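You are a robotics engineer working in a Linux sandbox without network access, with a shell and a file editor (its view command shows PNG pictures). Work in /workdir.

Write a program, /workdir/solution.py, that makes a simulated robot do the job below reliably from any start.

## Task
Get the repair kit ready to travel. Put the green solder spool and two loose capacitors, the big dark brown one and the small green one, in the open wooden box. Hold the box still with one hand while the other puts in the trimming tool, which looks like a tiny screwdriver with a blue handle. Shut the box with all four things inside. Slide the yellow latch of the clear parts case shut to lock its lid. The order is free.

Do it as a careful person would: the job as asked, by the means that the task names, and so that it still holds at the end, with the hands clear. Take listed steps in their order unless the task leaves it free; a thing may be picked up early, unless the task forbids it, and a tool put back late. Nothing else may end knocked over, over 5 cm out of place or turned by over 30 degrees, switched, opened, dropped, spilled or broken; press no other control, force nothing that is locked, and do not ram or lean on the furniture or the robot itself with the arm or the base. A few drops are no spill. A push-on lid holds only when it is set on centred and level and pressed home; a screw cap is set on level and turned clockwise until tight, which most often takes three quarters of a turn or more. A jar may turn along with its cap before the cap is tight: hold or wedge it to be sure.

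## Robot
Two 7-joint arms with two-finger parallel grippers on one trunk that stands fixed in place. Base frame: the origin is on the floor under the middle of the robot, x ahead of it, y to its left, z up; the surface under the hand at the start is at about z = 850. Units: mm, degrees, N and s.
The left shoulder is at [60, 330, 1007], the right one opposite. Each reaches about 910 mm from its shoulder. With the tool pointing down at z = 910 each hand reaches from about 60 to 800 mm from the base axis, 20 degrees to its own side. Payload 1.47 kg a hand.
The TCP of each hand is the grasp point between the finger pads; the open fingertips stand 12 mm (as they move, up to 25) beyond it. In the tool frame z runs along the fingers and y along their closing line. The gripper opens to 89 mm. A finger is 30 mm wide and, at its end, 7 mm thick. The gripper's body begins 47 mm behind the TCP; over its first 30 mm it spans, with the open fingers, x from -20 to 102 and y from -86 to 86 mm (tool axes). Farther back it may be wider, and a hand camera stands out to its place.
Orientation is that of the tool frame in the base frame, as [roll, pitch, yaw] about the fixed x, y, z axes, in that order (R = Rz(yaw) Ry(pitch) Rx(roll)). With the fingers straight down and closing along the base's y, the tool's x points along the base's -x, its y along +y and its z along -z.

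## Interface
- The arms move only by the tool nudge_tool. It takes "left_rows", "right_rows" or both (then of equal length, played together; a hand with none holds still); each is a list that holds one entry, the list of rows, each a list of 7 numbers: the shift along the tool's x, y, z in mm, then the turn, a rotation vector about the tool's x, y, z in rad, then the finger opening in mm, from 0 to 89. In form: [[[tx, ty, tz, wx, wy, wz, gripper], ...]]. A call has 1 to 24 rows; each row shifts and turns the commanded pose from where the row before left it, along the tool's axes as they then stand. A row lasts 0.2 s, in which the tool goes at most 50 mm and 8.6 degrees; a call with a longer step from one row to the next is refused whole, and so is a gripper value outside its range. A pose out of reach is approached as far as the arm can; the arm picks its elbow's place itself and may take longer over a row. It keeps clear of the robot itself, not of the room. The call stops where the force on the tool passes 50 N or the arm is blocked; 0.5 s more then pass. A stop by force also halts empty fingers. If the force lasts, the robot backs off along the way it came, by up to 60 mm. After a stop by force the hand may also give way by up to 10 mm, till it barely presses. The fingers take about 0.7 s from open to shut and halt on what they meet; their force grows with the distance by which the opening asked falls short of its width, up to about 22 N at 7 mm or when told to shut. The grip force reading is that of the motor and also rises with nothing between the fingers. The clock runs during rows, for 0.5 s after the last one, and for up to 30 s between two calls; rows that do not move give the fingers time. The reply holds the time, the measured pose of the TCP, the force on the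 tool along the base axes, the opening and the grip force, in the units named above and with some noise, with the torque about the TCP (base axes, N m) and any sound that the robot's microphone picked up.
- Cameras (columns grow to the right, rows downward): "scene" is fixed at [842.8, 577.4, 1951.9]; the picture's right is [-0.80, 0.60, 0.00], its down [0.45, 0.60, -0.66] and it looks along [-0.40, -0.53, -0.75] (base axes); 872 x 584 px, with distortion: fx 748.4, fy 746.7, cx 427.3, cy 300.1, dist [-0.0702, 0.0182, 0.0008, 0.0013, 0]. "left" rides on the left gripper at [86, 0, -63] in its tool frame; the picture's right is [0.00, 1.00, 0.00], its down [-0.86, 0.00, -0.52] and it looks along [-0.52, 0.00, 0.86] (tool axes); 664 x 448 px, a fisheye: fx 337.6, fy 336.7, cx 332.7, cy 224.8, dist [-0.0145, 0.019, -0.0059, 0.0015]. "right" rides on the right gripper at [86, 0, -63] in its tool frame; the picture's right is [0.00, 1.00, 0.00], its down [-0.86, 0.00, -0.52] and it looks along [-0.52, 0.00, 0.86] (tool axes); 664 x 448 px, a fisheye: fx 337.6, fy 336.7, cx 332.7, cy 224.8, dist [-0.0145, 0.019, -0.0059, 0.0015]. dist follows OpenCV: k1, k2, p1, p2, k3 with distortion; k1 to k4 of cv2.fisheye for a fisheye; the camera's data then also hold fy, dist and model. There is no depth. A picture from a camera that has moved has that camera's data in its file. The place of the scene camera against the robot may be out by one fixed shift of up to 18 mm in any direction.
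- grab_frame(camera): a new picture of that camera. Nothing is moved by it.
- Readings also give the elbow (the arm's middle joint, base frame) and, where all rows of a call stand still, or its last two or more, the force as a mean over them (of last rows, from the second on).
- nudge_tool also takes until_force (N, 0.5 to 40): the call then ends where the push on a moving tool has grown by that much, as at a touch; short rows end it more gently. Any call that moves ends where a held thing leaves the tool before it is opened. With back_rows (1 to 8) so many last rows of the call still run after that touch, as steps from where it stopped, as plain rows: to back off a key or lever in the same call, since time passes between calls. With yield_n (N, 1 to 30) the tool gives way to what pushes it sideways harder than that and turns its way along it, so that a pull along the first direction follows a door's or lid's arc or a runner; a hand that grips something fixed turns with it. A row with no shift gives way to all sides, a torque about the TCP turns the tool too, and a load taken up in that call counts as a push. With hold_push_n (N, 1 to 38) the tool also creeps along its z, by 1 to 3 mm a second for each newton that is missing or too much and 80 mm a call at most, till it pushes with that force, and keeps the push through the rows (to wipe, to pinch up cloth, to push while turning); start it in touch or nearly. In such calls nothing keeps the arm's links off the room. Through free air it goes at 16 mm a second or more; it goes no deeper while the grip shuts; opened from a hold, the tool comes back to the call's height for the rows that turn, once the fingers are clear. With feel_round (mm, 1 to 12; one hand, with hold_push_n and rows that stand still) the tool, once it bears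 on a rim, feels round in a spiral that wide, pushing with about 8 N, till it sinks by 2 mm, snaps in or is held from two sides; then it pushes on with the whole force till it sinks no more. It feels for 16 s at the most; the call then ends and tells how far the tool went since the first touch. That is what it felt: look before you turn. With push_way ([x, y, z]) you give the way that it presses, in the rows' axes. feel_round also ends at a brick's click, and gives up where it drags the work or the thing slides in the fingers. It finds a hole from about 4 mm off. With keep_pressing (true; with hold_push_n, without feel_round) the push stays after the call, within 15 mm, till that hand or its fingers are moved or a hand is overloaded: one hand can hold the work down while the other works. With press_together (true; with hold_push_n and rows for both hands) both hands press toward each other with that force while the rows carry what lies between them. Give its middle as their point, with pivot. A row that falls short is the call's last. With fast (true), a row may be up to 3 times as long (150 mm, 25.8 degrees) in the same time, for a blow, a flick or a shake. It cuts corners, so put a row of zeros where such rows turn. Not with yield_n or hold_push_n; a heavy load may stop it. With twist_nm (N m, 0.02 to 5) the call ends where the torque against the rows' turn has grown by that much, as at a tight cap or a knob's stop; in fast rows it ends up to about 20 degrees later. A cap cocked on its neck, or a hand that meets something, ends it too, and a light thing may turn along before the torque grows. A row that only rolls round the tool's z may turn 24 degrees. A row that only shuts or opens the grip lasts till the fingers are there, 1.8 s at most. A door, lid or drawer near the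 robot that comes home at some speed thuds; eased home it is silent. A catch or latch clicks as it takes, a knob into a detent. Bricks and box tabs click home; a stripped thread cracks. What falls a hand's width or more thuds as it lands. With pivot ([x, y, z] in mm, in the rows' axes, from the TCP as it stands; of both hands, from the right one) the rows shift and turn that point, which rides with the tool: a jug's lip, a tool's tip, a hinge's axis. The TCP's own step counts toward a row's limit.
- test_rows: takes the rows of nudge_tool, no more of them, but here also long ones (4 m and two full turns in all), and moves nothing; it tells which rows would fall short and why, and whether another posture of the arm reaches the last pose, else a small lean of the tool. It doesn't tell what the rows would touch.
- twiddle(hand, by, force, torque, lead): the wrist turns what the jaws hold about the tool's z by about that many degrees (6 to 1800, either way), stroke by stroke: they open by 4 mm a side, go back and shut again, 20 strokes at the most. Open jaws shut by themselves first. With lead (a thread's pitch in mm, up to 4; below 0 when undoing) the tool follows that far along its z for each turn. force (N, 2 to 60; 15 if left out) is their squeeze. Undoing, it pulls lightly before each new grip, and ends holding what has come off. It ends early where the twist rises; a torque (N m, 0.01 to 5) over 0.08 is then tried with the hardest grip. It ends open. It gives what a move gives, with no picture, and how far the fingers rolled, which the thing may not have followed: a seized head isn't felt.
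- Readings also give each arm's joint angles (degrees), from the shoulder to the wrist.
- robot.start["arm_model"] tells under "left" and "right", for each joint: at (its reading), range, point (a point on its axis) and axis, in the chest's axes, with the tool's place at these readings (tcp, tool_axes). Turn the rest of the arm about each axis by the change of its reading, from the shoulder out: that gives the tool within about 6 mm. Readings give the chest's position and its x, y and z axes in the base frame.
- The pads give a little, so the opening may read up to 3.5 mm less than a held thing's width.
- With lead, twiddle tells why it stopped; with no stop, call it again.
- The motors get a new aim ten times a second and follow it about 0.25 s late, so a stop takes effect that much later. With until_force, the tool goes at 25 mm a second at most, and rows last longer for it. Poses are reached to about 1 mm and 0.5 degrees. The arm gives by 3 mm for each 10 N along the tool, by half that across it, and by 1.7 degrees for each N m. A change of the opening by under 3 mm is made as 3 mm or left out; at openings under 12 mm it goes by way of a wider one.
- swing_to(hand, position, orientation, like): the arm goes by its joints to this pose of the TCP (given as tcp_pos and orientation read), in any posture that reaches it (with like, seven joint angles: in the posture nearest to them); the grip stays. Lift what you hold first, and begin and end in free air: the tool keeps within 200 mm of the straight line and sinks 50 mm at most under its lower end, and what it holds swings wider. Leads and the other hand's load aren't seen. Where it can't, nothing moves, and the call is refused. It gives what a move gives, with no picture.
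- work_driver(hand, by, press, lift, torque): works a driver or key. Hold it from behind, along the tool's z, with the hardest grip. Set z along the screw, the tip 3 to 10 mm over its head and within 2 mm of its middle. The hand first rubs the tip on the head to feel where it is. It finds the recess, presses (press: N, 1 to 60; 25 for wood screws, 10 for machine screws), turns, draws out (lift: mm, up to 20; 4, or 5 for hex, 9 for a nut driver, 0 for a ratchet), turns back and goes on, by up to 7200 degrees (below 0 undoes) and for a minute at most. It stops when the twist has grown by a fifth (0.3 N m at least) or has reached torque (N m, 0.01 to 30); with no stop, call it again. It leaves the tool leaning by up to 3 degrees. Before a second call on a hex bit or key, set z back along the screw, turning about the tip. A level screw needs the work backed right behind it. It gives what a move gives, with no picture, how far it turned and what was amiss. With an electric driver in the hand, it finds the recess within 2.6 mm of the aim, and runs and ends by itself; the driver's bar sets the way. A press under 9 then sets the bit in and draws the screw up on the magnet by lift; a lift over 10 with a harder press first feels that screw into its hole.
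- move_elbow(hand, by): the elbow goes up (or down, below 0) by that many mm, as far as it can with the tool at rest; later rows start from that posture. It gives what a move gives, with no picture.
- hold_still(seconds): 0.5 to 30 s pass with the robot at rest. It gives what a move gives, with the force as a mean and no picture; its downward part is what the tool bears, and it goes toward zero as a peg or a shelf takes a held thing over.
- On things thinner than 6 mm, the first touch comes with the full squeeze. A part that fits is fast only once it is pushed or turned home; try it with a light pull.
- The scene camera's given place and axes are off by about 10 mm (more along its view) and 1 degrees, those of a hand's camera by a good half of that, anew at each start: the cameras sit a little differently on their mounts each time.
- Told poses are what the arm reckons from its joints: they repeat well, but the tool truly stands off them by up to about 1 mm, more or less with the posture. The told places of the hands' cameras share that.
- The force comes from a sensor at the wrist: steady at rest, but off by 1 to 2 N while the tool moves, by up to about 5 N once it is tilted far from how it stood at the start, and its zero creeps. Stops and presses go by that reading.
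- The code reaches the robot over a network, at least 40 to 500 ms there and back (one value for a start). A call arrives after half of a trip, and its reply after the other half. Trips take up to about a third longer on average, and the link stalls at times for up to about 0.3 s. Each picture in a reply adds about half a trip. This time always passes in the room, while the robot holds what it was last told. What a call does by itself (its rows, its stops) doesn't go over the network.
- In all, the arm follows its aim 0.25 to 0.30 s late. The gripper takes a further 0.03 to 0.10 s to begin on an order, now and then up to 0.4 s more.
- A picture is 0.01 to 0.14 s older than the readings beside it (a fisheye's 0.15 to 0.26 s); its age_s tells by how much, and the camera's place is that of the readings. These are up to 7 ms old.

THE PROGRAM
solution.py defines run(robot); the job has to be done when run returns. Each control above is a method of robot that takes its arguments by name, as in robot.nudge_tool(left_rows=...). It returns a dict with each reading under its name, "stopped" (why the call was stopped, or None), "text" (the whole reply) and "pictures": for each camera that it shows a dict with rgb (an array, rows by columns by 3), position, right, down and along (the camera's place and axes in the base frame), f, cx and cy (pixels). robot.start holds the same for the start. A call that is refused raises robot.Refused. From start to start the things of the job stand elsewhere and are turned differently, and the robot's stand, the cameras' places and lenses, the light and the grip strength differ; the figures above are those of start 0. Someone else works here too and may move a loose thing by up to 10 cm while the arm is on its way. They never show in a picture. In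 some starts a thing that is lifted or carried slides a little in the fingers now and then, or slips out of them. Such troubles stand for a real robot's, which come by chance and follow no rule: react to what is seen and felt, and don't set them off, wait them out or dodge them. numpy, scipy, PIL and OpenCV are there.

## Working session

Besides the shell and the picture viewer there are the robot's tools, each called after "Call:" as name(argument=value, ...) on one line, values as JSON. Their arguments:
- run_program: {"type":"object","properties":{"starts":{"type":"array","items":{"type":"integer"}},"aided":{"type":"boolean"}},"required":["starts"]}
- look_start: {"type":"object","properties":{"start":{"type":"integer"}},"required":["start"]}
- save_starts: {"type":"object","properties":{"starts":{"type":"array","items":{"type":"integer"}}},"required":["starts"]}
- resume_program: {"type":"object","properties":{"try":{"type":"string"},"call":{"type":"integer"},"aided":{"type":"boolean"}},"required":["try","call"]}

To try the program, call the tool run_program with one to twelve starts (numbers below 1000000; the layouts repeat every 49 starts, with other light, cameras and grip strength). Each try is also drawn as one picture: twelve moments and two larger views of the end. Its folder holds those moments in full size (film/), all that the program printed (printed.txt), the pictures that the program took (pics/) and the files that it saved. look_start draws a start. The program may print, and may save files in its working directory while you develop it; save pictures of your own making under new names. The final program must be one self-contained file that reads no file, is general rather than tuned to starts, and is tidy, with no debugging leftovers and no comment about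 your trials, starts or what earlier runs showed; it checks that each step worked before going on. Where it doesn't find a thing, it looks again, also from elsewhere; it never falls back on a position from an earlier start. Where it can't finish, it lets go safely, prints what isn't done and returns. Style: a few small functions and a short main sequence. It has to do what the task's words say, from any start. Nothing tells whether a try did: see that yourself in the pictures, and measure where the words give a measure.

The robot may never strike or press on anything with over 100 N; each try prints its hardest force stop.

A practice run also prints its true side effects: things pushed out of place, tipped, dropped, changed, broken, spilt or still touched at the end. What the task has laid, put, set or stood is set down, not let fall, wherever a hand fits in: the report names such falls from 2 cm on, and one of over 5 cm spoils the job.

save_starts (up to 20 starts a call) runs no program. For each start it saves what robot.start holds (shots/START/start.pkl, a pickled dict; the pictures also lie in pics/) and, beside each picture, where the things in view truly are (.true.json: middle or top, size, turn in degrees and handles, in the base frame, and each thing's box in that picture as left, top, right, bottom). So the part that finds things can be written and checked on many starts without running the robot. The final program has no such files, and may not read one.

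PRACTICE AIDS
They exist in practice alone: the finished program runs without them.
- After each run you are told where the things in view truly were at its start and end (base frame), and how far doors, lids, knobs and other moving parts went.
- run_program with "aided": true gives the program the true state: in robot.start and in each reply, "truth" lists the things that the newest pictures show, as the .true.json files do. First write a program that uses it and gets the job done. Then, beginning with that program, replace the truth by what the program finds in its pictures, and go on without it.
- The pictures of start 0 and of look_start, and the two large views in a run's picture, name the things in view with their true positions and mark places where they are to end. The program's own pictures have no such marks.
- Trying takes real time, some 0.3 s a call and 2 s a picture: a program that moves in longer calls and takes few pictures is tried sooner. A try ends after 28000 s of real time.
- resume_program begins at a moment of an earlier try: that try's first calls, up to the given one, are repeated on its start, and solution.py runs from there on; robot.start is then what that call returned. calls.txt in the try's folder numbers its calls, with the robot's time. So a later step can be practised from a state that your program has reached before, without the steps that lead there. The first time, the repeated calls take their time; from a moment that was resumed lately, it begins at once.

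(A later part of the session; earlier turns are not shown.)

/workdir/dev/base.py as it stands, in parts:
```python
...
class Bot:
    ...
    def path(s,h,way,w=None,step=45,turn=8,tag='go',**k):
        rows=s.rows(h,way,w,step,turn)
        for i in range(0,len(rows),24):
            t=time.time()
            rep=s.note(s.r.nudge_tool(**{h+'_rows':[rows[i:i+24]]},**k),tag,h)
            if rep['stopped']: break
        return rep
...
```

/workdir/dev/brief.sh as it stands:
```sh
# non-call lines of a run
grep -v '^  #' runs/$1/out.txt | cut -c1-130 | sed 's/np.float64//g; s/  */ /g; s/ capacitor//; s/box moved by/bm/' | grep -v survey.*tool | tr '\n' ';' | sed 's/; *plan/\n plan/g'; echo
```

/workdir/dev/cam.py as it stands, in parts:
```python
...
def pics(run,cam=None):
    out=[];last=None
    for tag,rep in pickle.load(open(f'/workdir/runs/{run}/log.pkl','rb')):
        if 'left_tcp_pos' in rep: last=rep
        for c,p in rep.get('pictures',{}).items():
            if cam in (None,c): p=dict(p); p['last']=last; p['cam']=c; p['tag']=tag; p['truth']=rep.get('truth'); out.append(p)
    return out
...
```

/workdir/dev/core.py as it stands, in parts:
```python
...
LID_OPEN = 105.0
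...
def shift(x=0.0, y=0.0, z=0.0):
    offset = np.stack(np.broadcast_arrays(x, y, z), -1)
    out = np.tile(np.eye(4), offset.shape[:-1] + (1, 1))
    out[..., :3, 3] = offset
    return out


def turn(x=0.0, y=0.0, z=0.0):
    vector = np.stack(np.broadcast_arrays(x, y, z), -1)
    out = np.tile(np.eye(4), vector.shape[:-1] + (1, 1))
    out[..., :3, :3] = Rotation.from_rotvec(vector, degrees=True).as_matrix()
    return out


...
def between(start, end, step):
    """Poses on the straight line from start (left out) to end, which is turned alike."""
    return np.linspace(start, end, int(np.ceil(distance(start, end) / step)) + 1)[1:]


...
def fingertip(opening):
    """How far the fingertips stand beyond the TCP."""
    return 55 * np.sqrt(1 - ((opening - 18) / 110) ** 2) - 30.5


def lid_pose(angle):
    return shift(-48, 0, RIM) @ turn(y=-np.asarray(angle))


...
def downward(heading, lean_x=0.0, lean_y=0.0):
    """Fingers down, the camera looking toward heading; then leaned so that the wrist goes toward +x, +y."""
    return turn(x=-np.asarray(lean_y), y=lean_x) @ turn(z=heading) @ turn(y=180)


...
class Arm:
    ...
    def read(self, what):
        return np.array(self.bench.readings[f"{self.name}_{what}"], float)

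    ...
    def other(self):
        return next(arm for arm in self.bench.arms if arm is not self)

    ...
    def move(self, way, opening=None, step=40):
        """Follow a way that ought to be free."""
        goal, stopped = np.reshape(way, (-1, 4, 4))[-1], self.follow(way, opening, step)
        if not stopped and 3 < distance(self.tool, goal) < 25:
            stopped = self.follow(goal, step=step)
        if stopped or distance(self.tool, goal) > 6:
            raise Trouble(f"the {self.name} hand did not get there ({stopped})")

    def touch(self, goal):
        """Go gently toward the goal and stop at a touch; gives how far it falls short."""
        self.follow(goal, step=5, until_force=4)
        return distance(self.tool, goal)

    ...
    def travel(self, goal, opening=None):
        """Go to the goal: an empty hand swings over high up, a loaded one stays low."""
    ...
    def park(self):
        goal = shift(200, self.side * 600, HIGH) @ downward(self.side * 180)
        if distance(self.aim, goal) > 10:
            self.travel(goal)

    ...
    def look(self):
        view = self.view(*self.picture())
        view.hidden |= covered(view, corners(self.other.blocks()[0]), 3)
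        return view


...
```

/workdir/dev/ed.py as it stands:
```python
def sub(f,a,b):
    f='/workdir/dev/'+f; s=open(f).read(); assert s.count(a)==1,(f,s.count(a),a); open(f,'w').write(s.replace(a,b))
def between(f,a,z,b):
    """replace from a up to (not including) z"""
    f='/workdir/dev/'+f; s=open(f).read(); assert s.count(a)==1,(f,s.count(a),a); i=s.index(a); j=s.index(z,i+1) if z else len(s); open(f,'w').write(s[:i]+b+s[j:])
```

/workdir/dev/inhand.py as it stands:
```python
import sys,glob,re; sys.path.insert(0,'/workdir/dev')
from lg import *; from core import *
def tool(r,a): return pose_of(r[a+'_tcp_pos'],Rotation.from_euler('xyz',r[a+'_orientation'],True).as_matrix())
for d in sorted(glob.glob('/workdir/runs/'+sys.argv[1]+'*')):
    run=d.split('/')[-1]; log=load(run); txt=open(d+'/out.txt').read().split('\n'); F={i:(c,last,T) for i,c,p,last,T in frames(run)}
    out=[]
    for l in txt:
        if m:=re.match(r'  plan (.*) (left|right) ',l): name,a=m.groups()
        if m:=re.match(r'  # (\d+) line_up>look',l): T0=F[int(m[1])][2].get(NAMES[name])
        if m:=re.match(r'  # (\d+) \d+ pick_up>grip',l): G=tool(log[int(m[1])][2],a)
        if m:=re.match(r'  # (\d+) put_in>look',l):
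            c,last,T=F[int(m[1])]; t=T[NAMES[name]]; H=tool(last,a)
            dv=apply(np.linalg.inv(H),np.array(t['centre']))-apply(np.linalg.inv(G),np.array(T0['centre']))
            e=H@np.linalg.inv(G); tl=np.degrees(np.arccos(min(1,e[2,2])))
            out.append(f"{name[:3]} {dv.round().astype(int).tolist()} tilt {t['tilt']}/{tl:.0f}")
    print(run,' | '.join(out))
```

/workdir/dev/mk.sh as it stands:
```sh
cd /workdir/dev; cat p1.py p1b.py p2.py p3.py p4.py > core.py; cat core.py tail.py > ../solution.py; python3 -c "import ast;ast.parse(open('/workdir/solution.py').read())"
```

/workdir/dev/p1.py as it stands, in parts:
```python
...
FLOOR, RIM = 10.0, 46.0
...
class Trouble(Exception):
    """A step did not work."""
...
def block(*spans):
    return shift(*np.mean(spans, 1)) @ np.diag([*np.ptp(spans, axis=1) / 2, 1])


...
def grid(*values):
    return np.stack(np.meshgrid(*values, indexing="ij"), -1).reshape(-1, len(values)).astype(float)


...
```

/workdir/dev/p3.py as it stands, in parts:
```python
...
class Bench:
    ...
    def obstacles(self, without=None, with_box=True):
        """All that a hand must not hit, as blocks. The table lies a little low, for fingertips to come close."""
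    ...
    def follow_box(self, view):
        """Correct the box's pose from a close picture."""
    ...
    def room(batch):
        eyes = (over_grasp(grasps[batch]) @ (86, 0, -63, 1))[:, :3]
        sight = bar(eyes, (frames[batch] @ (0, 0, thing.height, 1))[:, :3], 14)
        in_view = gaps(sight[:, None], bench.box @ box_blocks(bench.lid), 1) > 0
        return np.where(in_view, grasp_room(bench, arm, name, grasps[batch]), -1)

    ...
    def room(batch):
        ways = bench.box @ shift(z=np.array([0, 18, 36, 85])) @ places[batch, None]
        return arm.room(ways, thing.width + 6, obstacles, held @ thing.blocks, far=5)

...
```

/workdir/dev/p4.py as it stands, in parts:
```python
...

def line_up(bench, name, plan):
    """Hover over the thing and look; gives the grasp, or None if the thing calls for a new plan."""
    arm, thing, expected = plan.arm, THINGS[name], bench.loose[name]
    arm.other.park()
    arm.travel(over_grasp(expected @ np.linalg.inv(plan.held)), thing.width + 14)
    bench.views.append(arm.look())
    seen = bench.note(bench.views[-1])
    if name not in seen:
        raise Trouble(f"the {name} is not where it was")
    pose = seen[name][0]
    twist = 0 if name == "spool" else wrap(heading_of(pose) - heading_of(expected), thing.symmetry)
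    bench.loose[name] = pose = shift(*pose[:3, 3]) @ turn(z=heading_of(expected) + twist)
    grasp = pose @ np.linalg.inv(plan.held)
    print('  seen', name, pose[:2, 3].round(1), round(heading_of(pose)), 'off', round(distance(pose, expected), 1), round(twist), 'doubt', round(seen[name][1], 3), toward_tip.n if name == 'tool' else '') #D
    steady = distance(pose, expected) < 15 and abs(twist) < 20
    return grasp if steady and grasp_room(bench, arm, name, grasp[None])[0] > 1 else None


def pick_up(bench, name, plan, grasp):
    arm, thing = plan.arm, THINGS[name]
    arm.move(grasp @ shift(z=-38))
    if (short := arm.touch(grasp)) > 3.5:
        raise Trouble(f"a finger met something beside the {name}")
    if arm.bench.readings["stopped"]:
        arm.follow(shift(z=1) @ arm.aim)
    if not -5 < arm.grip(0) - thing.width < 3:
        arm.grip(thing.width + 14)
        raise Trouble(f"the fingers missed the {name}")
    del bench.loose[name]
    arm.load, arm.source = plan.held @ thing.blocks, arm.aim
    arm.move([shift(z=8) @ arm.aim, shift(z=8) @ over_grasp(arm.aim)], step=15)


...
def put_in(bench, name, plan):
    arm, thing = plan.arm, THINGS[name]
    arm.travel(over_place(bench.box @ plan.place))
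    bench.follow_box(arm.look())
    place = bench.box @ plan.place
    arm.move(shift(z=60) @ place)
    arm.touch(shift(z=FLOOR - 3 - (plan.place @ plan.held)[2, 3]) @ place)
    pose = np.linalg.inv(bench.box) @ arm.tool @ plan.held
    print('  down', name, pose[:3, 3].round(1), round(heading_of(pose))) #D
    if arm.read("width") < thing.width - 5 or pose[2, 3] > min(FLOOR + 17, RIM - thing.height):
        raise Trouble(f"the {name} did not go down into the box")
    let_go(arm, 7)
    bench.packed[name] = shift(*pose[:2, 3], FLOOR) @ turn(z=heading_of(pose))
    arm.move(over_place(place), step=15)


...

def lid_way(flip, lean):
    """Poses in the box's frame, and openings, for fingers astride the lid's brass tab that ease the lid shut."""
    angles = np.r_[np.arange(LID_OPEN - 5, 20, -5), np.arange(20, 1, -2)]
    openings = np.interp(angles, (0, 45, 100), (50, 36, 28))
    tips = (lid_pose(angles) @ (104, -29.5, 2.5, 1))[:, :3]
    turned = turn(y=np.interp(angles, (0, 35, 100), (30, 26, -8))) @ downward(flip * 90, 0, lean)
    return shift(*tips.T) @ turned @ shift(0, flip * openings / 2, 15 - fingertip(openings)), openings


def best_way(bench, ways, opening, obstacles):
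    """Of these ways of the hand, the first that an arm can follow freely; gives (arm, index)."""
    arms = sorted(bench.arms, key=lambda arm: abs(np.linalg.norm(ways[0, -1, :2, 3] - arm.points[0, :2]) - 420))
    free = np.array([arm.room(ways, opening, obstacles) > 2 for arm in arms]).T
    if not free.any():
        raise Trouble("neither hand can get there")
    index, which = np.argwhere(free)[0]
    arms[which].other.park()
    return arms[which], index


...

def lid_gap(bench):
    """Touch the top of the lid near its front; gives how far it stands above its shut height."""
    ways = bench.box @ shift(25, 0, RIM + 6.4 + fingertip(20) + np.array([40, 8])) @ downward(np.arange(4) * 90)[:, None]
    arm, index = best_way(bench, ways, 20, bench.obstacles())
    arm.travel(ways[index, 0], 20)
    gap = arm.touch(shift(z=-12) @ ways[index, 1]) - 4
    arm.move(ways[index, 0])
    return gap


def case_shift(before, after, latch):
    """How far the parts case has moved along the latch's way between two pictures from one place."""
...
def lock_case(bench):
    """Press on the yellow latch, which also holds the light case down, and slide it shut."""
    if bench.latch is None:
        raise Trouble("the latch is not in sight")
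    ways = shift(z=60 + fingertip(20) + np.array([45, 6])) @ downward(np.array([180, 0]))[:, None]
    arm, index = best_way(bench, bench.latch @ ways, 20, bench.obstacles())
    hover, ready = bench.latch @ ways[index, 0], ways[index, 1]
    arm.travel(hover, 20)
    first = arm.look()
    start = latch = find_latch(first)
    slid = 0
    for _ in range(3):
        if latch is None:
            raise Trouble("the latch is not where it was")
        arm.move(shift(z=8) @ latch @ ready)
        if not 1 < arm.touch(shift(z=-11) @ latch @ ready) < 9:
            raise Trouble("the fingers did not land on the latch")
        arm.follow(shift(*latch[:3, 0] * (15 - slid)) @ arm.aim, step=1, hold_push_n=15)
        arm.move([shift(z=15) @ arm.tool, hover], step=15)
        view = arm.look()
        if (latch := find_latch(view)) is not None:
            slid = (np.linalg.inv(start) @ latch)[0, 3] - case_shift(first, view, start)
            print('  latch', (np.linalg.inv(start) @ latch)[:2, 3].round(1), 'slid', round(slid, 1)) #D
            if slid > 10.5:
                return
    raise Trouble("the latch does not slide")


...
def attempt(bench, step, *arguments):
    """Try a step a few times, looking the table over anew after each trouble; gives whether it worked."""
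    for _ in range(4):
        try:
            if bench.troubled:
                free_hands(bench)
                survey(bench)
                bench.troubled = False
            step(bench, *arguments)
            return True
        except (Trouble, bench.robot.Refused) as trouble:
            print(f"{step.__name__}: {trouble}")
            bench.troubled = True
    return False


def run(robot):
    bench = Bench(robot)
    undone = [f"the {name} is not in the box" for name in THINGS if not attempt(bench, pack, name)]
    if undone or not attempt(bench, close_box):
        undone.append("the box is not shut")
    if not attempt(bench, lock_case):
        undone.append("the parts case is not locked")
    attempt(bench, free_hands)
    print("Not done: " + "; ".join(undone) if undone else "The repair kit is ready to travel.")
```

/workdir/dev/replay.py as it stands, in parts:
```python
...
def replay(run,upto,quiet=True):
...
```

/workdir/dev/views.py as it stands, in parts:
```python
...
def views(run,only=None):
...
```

Call:
resume_program(try="013_start5", call=110, aided=true)

```text
start 5: the program ran to its end; ended at 236 s after 27 calls; force stops 0; side effects: none; picture: runs/014_start5/film.png
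truly, at the start (base frame, mm): solder spool middle [317.0, -132.0, 861.0], turned -15.0 degrees; wooden box top [306.0, 13.0, 860.0], turned -13.0 degrees; 4700 microfarad radial capacitor middle [271.0, 138.0, 859.0], turned -110.0 degrees; wooden box middle [306.0, 13.0, 873.0], turned -13.0 degrees; 470 microfarad 50 volt radial capacitor middle [277.0, -282.0, 856.0], turned -170.0 degrees; trimming tool middle [430.0, -362.0, 854.0], turned -127.0 degrees; wooden box lid middle [244.0, 27.0, 942.0], turned to 105.0 degrees (shut 0.0, open 105.0); case latch middle [624.0, -249.0, 907.0], slid to 0.0 (shut 12.0, open 0.0); 1000 microfarad axial capacitor middle [478.0, -15.0, 862.0], turned 22.0 degrees; 1000 microfarad axial capacitor middle [510.0, 3.0, 858.0], turned 33.0 degrees; 1000 microfarad axial capacitor middle [489.0, -28.0, 857.0], turned -160.0 degrees; 1000 microfarad axial capacitor middle [475.0, -48.0, 857.0], turned -27.0 degrees; 1000 microfarad axial capacitor middle [521.0, -11.0, 857.0], turned 30.0 degrees; 1000 microfarad axial capacitor middle [511.0, -38.0, 857.0], turned 44.0 degrees; 1000 microfarad axial capacitor middle [542.0, 26.0, 860.0], turned 29.0 degrees; 1000 microfarad axial capacitor middle [545.0, 0.0, 858.0], turned -20.0 degrees
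truly, at the end (base frame, mm): wooden box middle [304.0, 14.0, 873.0], turned -13.0 degrees; wooden box lid middle [305.0, 14.0, 900.0], turned to -0.0 degrees (shut 0.0, open 105.0); case latch middle [624.0, -249.0, 907.0], slid to 0.0 (shut 12.0, open 0.0); 1000 microfarad axial capacitor middle [475.0, -48.0, 857.0], turned -27.0 degrees; 1000 microfarad axial capacitor middle [478.0, -15.0, 862.0], turned 22.0 degrees; 1000 microfarad axial capacitor middle [489.0, -28.0, 857.0], turned -160.0 degrees; 1000 microfarad axial capacitor middle [498.0, -64.0, 858.0], turned -14.0 degrees; 1000 microfarad axial capacitor middle [500.0, -84.0, 857.0], turned -14.0 degrees; 1000 microfarad axial capacitor middle [511.0, -38.0, 857.0], turned 44.0 degrees; 1000 microfarad axial capacitor middle [510.0, 3.0, 858.0], turned 33.0 degrees; 1000 microfarad axial capacitor middle [521.0, -11.0, 857.0], turned 30.0 degrees; 1000 microfarad axial capacitor middle [527.0, -54.0, 857.0], turned -80.0 degrees; 1000 microfarad axial capacitor middle [524.0, -75.0, 857.0], turned -25.0 degrees; 1000 microfarad axial capacitor middle [534.0, -22.0, 857.0], turned -146.0 degrees; 1000 microfarad axial capacitor middle [526.0, -104.0, 860.0], turned 157.0 degrees; 1000 microfarad axial capacitor middle [523.0, -119.0, 857.0], turned -26.0 degrees
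truly, parts that move: wooden box lid turns from 0 (shut) to 105 (open) degrees: 105 at the start, -0 to 105 on the way, -0 at the end; case latch slides from 12 (shut) to 0 (open) mm: 0 at the start, 0 to 0 on the way, 0 at the end; tester switch slides from 0 (shut) to 14 (open) mm: 0 at the start, 0 to 0 on the way, 0 at the end; tester cover turns from 0 (shut) to 100 (open) degrees: -0 at the start, -0 to -0 on the way, -0 at the end; tester start key slides from 0 (shut) to 2 (open) mm: -0 at the start, -0 to -0 on the way, -0 at the end; parts scale tare button slides from 0 (shut) to 2 (open) mm: -0 at the start, -0 to -0 on the way, -0 at the end; tester dial turns from 0 (shut) to 120 (open) degrees: 0 at the start, 0 to 0 on the way, 0 at the end
0.6333121989831372
70.0 : 'turns', 'axis': [-0.21, -0.98, 0.0], 'pivot': [259.0, 24.0, 896.0], 'now': 85.1, 'shut_open': [0.0, 105.0]} False
40.0 : 'turns', 'axis': [-0.21, -0.98, 0.0], 'pivot': [259.0, 24.0, 896.0], 'now': 40.2, 'shut_open': [0.0, 105.0]} False
20.0 : 'turns', 'axis': [-0.22, -0.98, 0.0], 'pivot': [259.0, 24.0, 896.0], 'now': 19.7, 'shut_open': [0.0, 105.0]} False
14.0 : 'turns', 'axis': [-0.22, -0.98, 0.0], 'pivot': [258.0, 24.0, 896.0], 'now': 12.6, 'shut_open': [0.0, 105.0]} False
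10.0 ': 'turns', 'axis': [-0.22, -0.98, 0.0], 'pivot': [258.0, 25.0, 896.0], 'now': 8.7, 'shut_open': [0.0, 105.0]} False
8.0 ': 'turns', 'axis': [-0.22, -0.98, 0.0], 'pivot': [258.0, 25.0, 896.0], 'now': 6.7, 'shut_open': [0.0, 105.0]} False
6.0 ': 'turns', 'axis': [-0.22, -0.97, 0.0], 'pivot': [257.0, 25.0, 896.0], 'now': 3.2, 'shut_open': [0.0, 105.0]} False
4.0 ': 'turns', 'axis': [-0.22, -0.97, 0.0], 'pivot': [257.0, 25.0, 896.0], 'now': 1.1, 'shut_open': [0.0, 105.0]} False
2.0 : 'turns', 'axis': [-0.22, -0.97, 0.0], 'pivot': [257.0, 25.0, 896.0], 'now': -0.0, 'shut_open': [0.0, 105.0]} True
```

```bash
cd /workdir && python3 - <<'E'
import sys; sys.path.insert(0,'/workdir/dev')
from ed import *
between('p4.py','def lid_way(','def best_way','''def lid_way(flip, lean, tilt):
    """Poses in the box's frame, and openings, for fingers astride the lid's brass tab that ease the lid shut."""
    angles = np.r_[np.arange(LID_OPEN - 5, 20, -5), np.arange(20, 3, -4)]
    openings = np.interp(angles, (0, 45, 100), (44, 36, 28))
    tips = (lid_pose(angles) @ (104, -29.5, 2.5, 1))[:, :3]
    turned = turn(y=np.interp(angles, (25, 100), (tilt, -8))) @ downward(flip * 90, 0, lean)
    return shift(*tips.T) @ turned @ shift(0, flip * openings / 2, 15 - fingertip(openings)), openings


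''')
m=open('/workdir/dev/x_lid.py').read()
m=m[:m.index('    way,op=')]+'''    way,op=min((lid_way(f,0,30) for f in (1,-1)),key=lambda w:np.abs(box@w[0][0]-arm.tool)[:3,:3].sum())
    def rep(tag):
        t=bench.readings['text']; r=robot.grab_frame(camera='scene'); L=[x for x in r['truth'] if x['name']=='wooden box lid'][0]
        print(tag,L['now'],L['pivot'],'thud' in t,bench.readings['left_tcp_pos'])
    arm.move(box@way[1:-1],op[1:-1],step=6); rep('8')
    arm.move(box@way[-1],step=0.6); rep('4')
    for k in range(4):
        arm.move(box@shift(x=2*k+2,z=-k-1)@way[-1],step=0.25); rep(k)
'''
open('/workdir/dev/x_lid.py','w').write(m)
E
sh dev/mk.sh; cat dev/core.py dev/x_lid.py > solution.py
```

```text
(no output)
```

Call:
resume_program(try="013_start5", call=110, aided=true)

```text
start 5: the program ran to its end; ended at 238 s after 13 calls; force stops 0; side effects: none; picture: runs/015_start5/film.png
truly, at the start (base frame, mm): solder spool middle [317.0, -132.0, 861.0], turned -15.0 degrees; wooden box top [306.0, 13.0, 860.0], turned -13.0 degrees; 4700 microfarad radial capacitor middle [271.0, 138.0, 859.0], turned -110.0 degrees; wooden box middle [306.0, 13.0, 873.0], turned -13.0 degrees; 470 microfarad 50 volt radial capacitor middle [277.0, -282.0, 856.0], turned -170.0 degrees; trimming tool middle [430.0, -362.0, 854.0], turned -127.0 degrees; wooden box lid middle [244.0, 27.0, 942.0], turned to 105.0 degrees (shut 0.0, open 105.0); case latch middle [624.0, -249.0, 907.0], slid to 0.0 (shut 12.0, open 0.0); 1000 microfarad axial capacitor middle [478.0, -15.0, 862.0], turned 22.0 degrees; 1000 microfarad axial capacitor middle [510.0, 3.0, 858.0], turned 33.0 degrees; 1000 microfarad axial capacitor middle [489.0, -28.0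, 857.0], turned -160.0 degrees; 1000 microfarad axial capacitor middle [475.0, -48.0, 857.0], turned -27.0 degrees; 1000 microfarad axial capacitor middle [521.0, -11.0, 857.0], turned 30.0 degrees; 1000 microfarad axial capacitor middle [511.0, -38.0, 857.0], turned 44.0 degrees; 1000 microfarad axial capacitor middle [542.0, 26.0, 860.0], turned 29.0 degrees; 1000 microfarad axial capacitor middle [545.0, 0.0, 858.0], turned -20.0 degrees
truly, at the end (base frame, mm): solder spool middle [299.0, 39.0, 871.0], turned -65.0 degrees; wooden box top [304.0, 14.0, 860.0], turned -13.0 degrees; 4700 microfarad radial capacitor middle [283.0, -8.0, 869.0], turned 172.0 degrees; wooden box middle [304.0, 14.0, 873.0], turned -13.0 degrees; 470 microfarad 50 volt radial capacitor middle [330.0, -25.0, 874.0], turned 57.0 degrees; trimming tool middle [315.0, -7.0, 864.0], turned 71.0 degrees; wooden box lid middle [304.0, 14.0, 900.0], turned to -0.0 degrees (shut 0.0, open 105.0); case latch middle [624.0, -249.0, 907.0], slid to 0.0 (shut 12.0, open 0.0); 1000 microfarad axial capacitor middle [475.0, -48.0, 857.0], turned -27.0 degrees; 1000 microfarad axial capacitor middle [478.0, -15.0, 862.0], turned 22.0 degrees; 1000 microfarad axial capacitor middle [489.0, -28.0, 857.0], turned -160.0 degrees; 1000 microfarad axial capacitor middle [498.0, -64.0, 858.0], turned -14.0 degrees; 1000 microfarad axial capacitor middle [500.0, -84.0, 857.0], turned -14.0 degrees; 1000 microfarad axial capacitor middle [511.0, -38.0, 857.0], turned 44.0 degrees; 1000 microfarad axial capacitor middle [510.0, 3.0, 858.0], turned 33.0 degrees; 1000 microfarad axial capacitor middle [521.0, -11.0, 857.0], turned 30.0 degrees
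truly, parts that move: wooden box lid turns from 0 (shut) to 105 (open) degrees: 105 at the start, -0 to 105 on the way, -0 at the end; case latch slides from 12 (shut) to 0 (open) mm: 0 at the start, 0 to 0 on the way, 0 at the end
8 5.9 [258.0, 24.0, 896.0] False [338.4, -24.0, 930.1]
4 1.8 [257.0, 25.0, 896.0] False [338.1, -24.4, 924.0]
0 -0.0 [257.0, 25.0, 896.0] False [339.7, -24.1, 922.9]
1 -0.0 [257.0, 25.0, 896.0] False [342.0, -25.0, 922.4]
2 -0.0 [257.0, 25.0, 896.0] False [342.5, -25.6, 921.0]
3 -0.0 [257.0, 25.0, 896.0] False [344.1, -25.4, 919.9]
```

```bash
cd /workdir && python3 - <<'E'
import sys; sys.path.insert(0,'/workdir/dev')
from ed import *
between('p4.py','def lid_way(','def lid_gap','''def lid_way(flip, lean, tilt):
    """The hand's way, in the box's frame, for fingers astride the lid's brass tab that ease the lid shut."""
    tips = (lid_pose(LID_ANGLES) @ (104, -29.5, 2.5, 1))[:, :3]
    turned = turn(y=np.interp(LID_ANGLES, (25, 100), (tilt, -8))) @ downward(flip * 90, 0, lean)
    way = shift(*tips.T) @ turned @ shift(0, flip * LID_OPENINGS / 2, 15 - fingertip(LID_OPENINGS))
    return np.r_[[way[0] @ shift(z=-70)], way, [shift(x=12, z=-2) @ way[-1]]]


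def best_way(bench, ways, opening, obstacles):
    """The first of these ways of the hand that an arm can follow freely; gives (arm, index)."""
    arms = sorted(bench.arms, key=lambda arm: abs(np.linalg.norm(ways[0, -1, :2, 3] - arm.points[0, :2]) - 420))
    for (index, way), arm in itertools.product(enumerate(ways), arms):
        if arm.room(way[None], opening, obstacles)[0] > 2:
            arm.other.park()
            return arm, index
    raise Trouble("neither hand can get there")


def shut_lid(bench):
    ways = np.array([lid_way(flip, lean, tilt) for tilt, lean, flip in grid((30, 20, 10), (0, 12, -12, 25, -25), (1, -1))])
    body = bench.box @ block((-47, 35), (-72, 72), (0, 36))
    arm, index = best_way(bench, bench.box @ ways, LID_OPENINGS[-1], np.r_[bench.obstacles(with_box=False), [body]])
    arm.travel(bench.box @ ways[index, 0], LID_OPENINGS[0])
    bench.follow_box(arm.look())
    way = bench.box @ ways[index]
    arm.move(way[0] @ shift(z=35))
    if arm.touch(way[1]) > 3:
        raise Trouble("a finger met the lid's edge")
    bench.lid = 0.0
    arm.move(way[2:-3], LID_OPENINGS[1:-2], step=6)
    arm.move(way[-3:], step=0.4)
    arm.move(way[-1] @ shift(z=-60))


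''')
sub('p4.py','''def line_up(''','''LID_ANGLES = np.r_[np.arange(LID_OPEN - 5, 20, -5), np.arange(20, 3, -4)]
LID_OPENINGS = np.interp(LID_ANGLES, (20, 100), (44, 28))


def line_up(''')
sub('p4.py','''            slid = (np.linalg.inv(start) @ latch)[0, 3] - case_shift(first, view, start)
''','''            dragged = case_shift(first, view, start)
            slid = (np.linalg.inv(start) @ latch)[0, 3] - dragged
''')
sub('p4.py','            if slid > 10.5:','            if slid > 11 or dragged > 8:')
sub('p4.py','    arm.load, arm.source = plan.held @ thing.blocks, arm.aim','    arm.load, arm.source = np.r_[plan.held @ thing.blocks, shift(z=12) @ plan.held @ thing.blocks], arm.aim')
sub('p4.py','pose[2, 3] > min(FLOOR + 17, RIM - thing.height)','pose[2, 3] > FLOOR + max(17, thing.height)')
sub('p4.py','''    attempt(bench, free_hands)
''','''    bench.troubled = False
    attempt(bench, free_hands)
''')
E
sh dev/mk.sh
```

```text
(no output)
```

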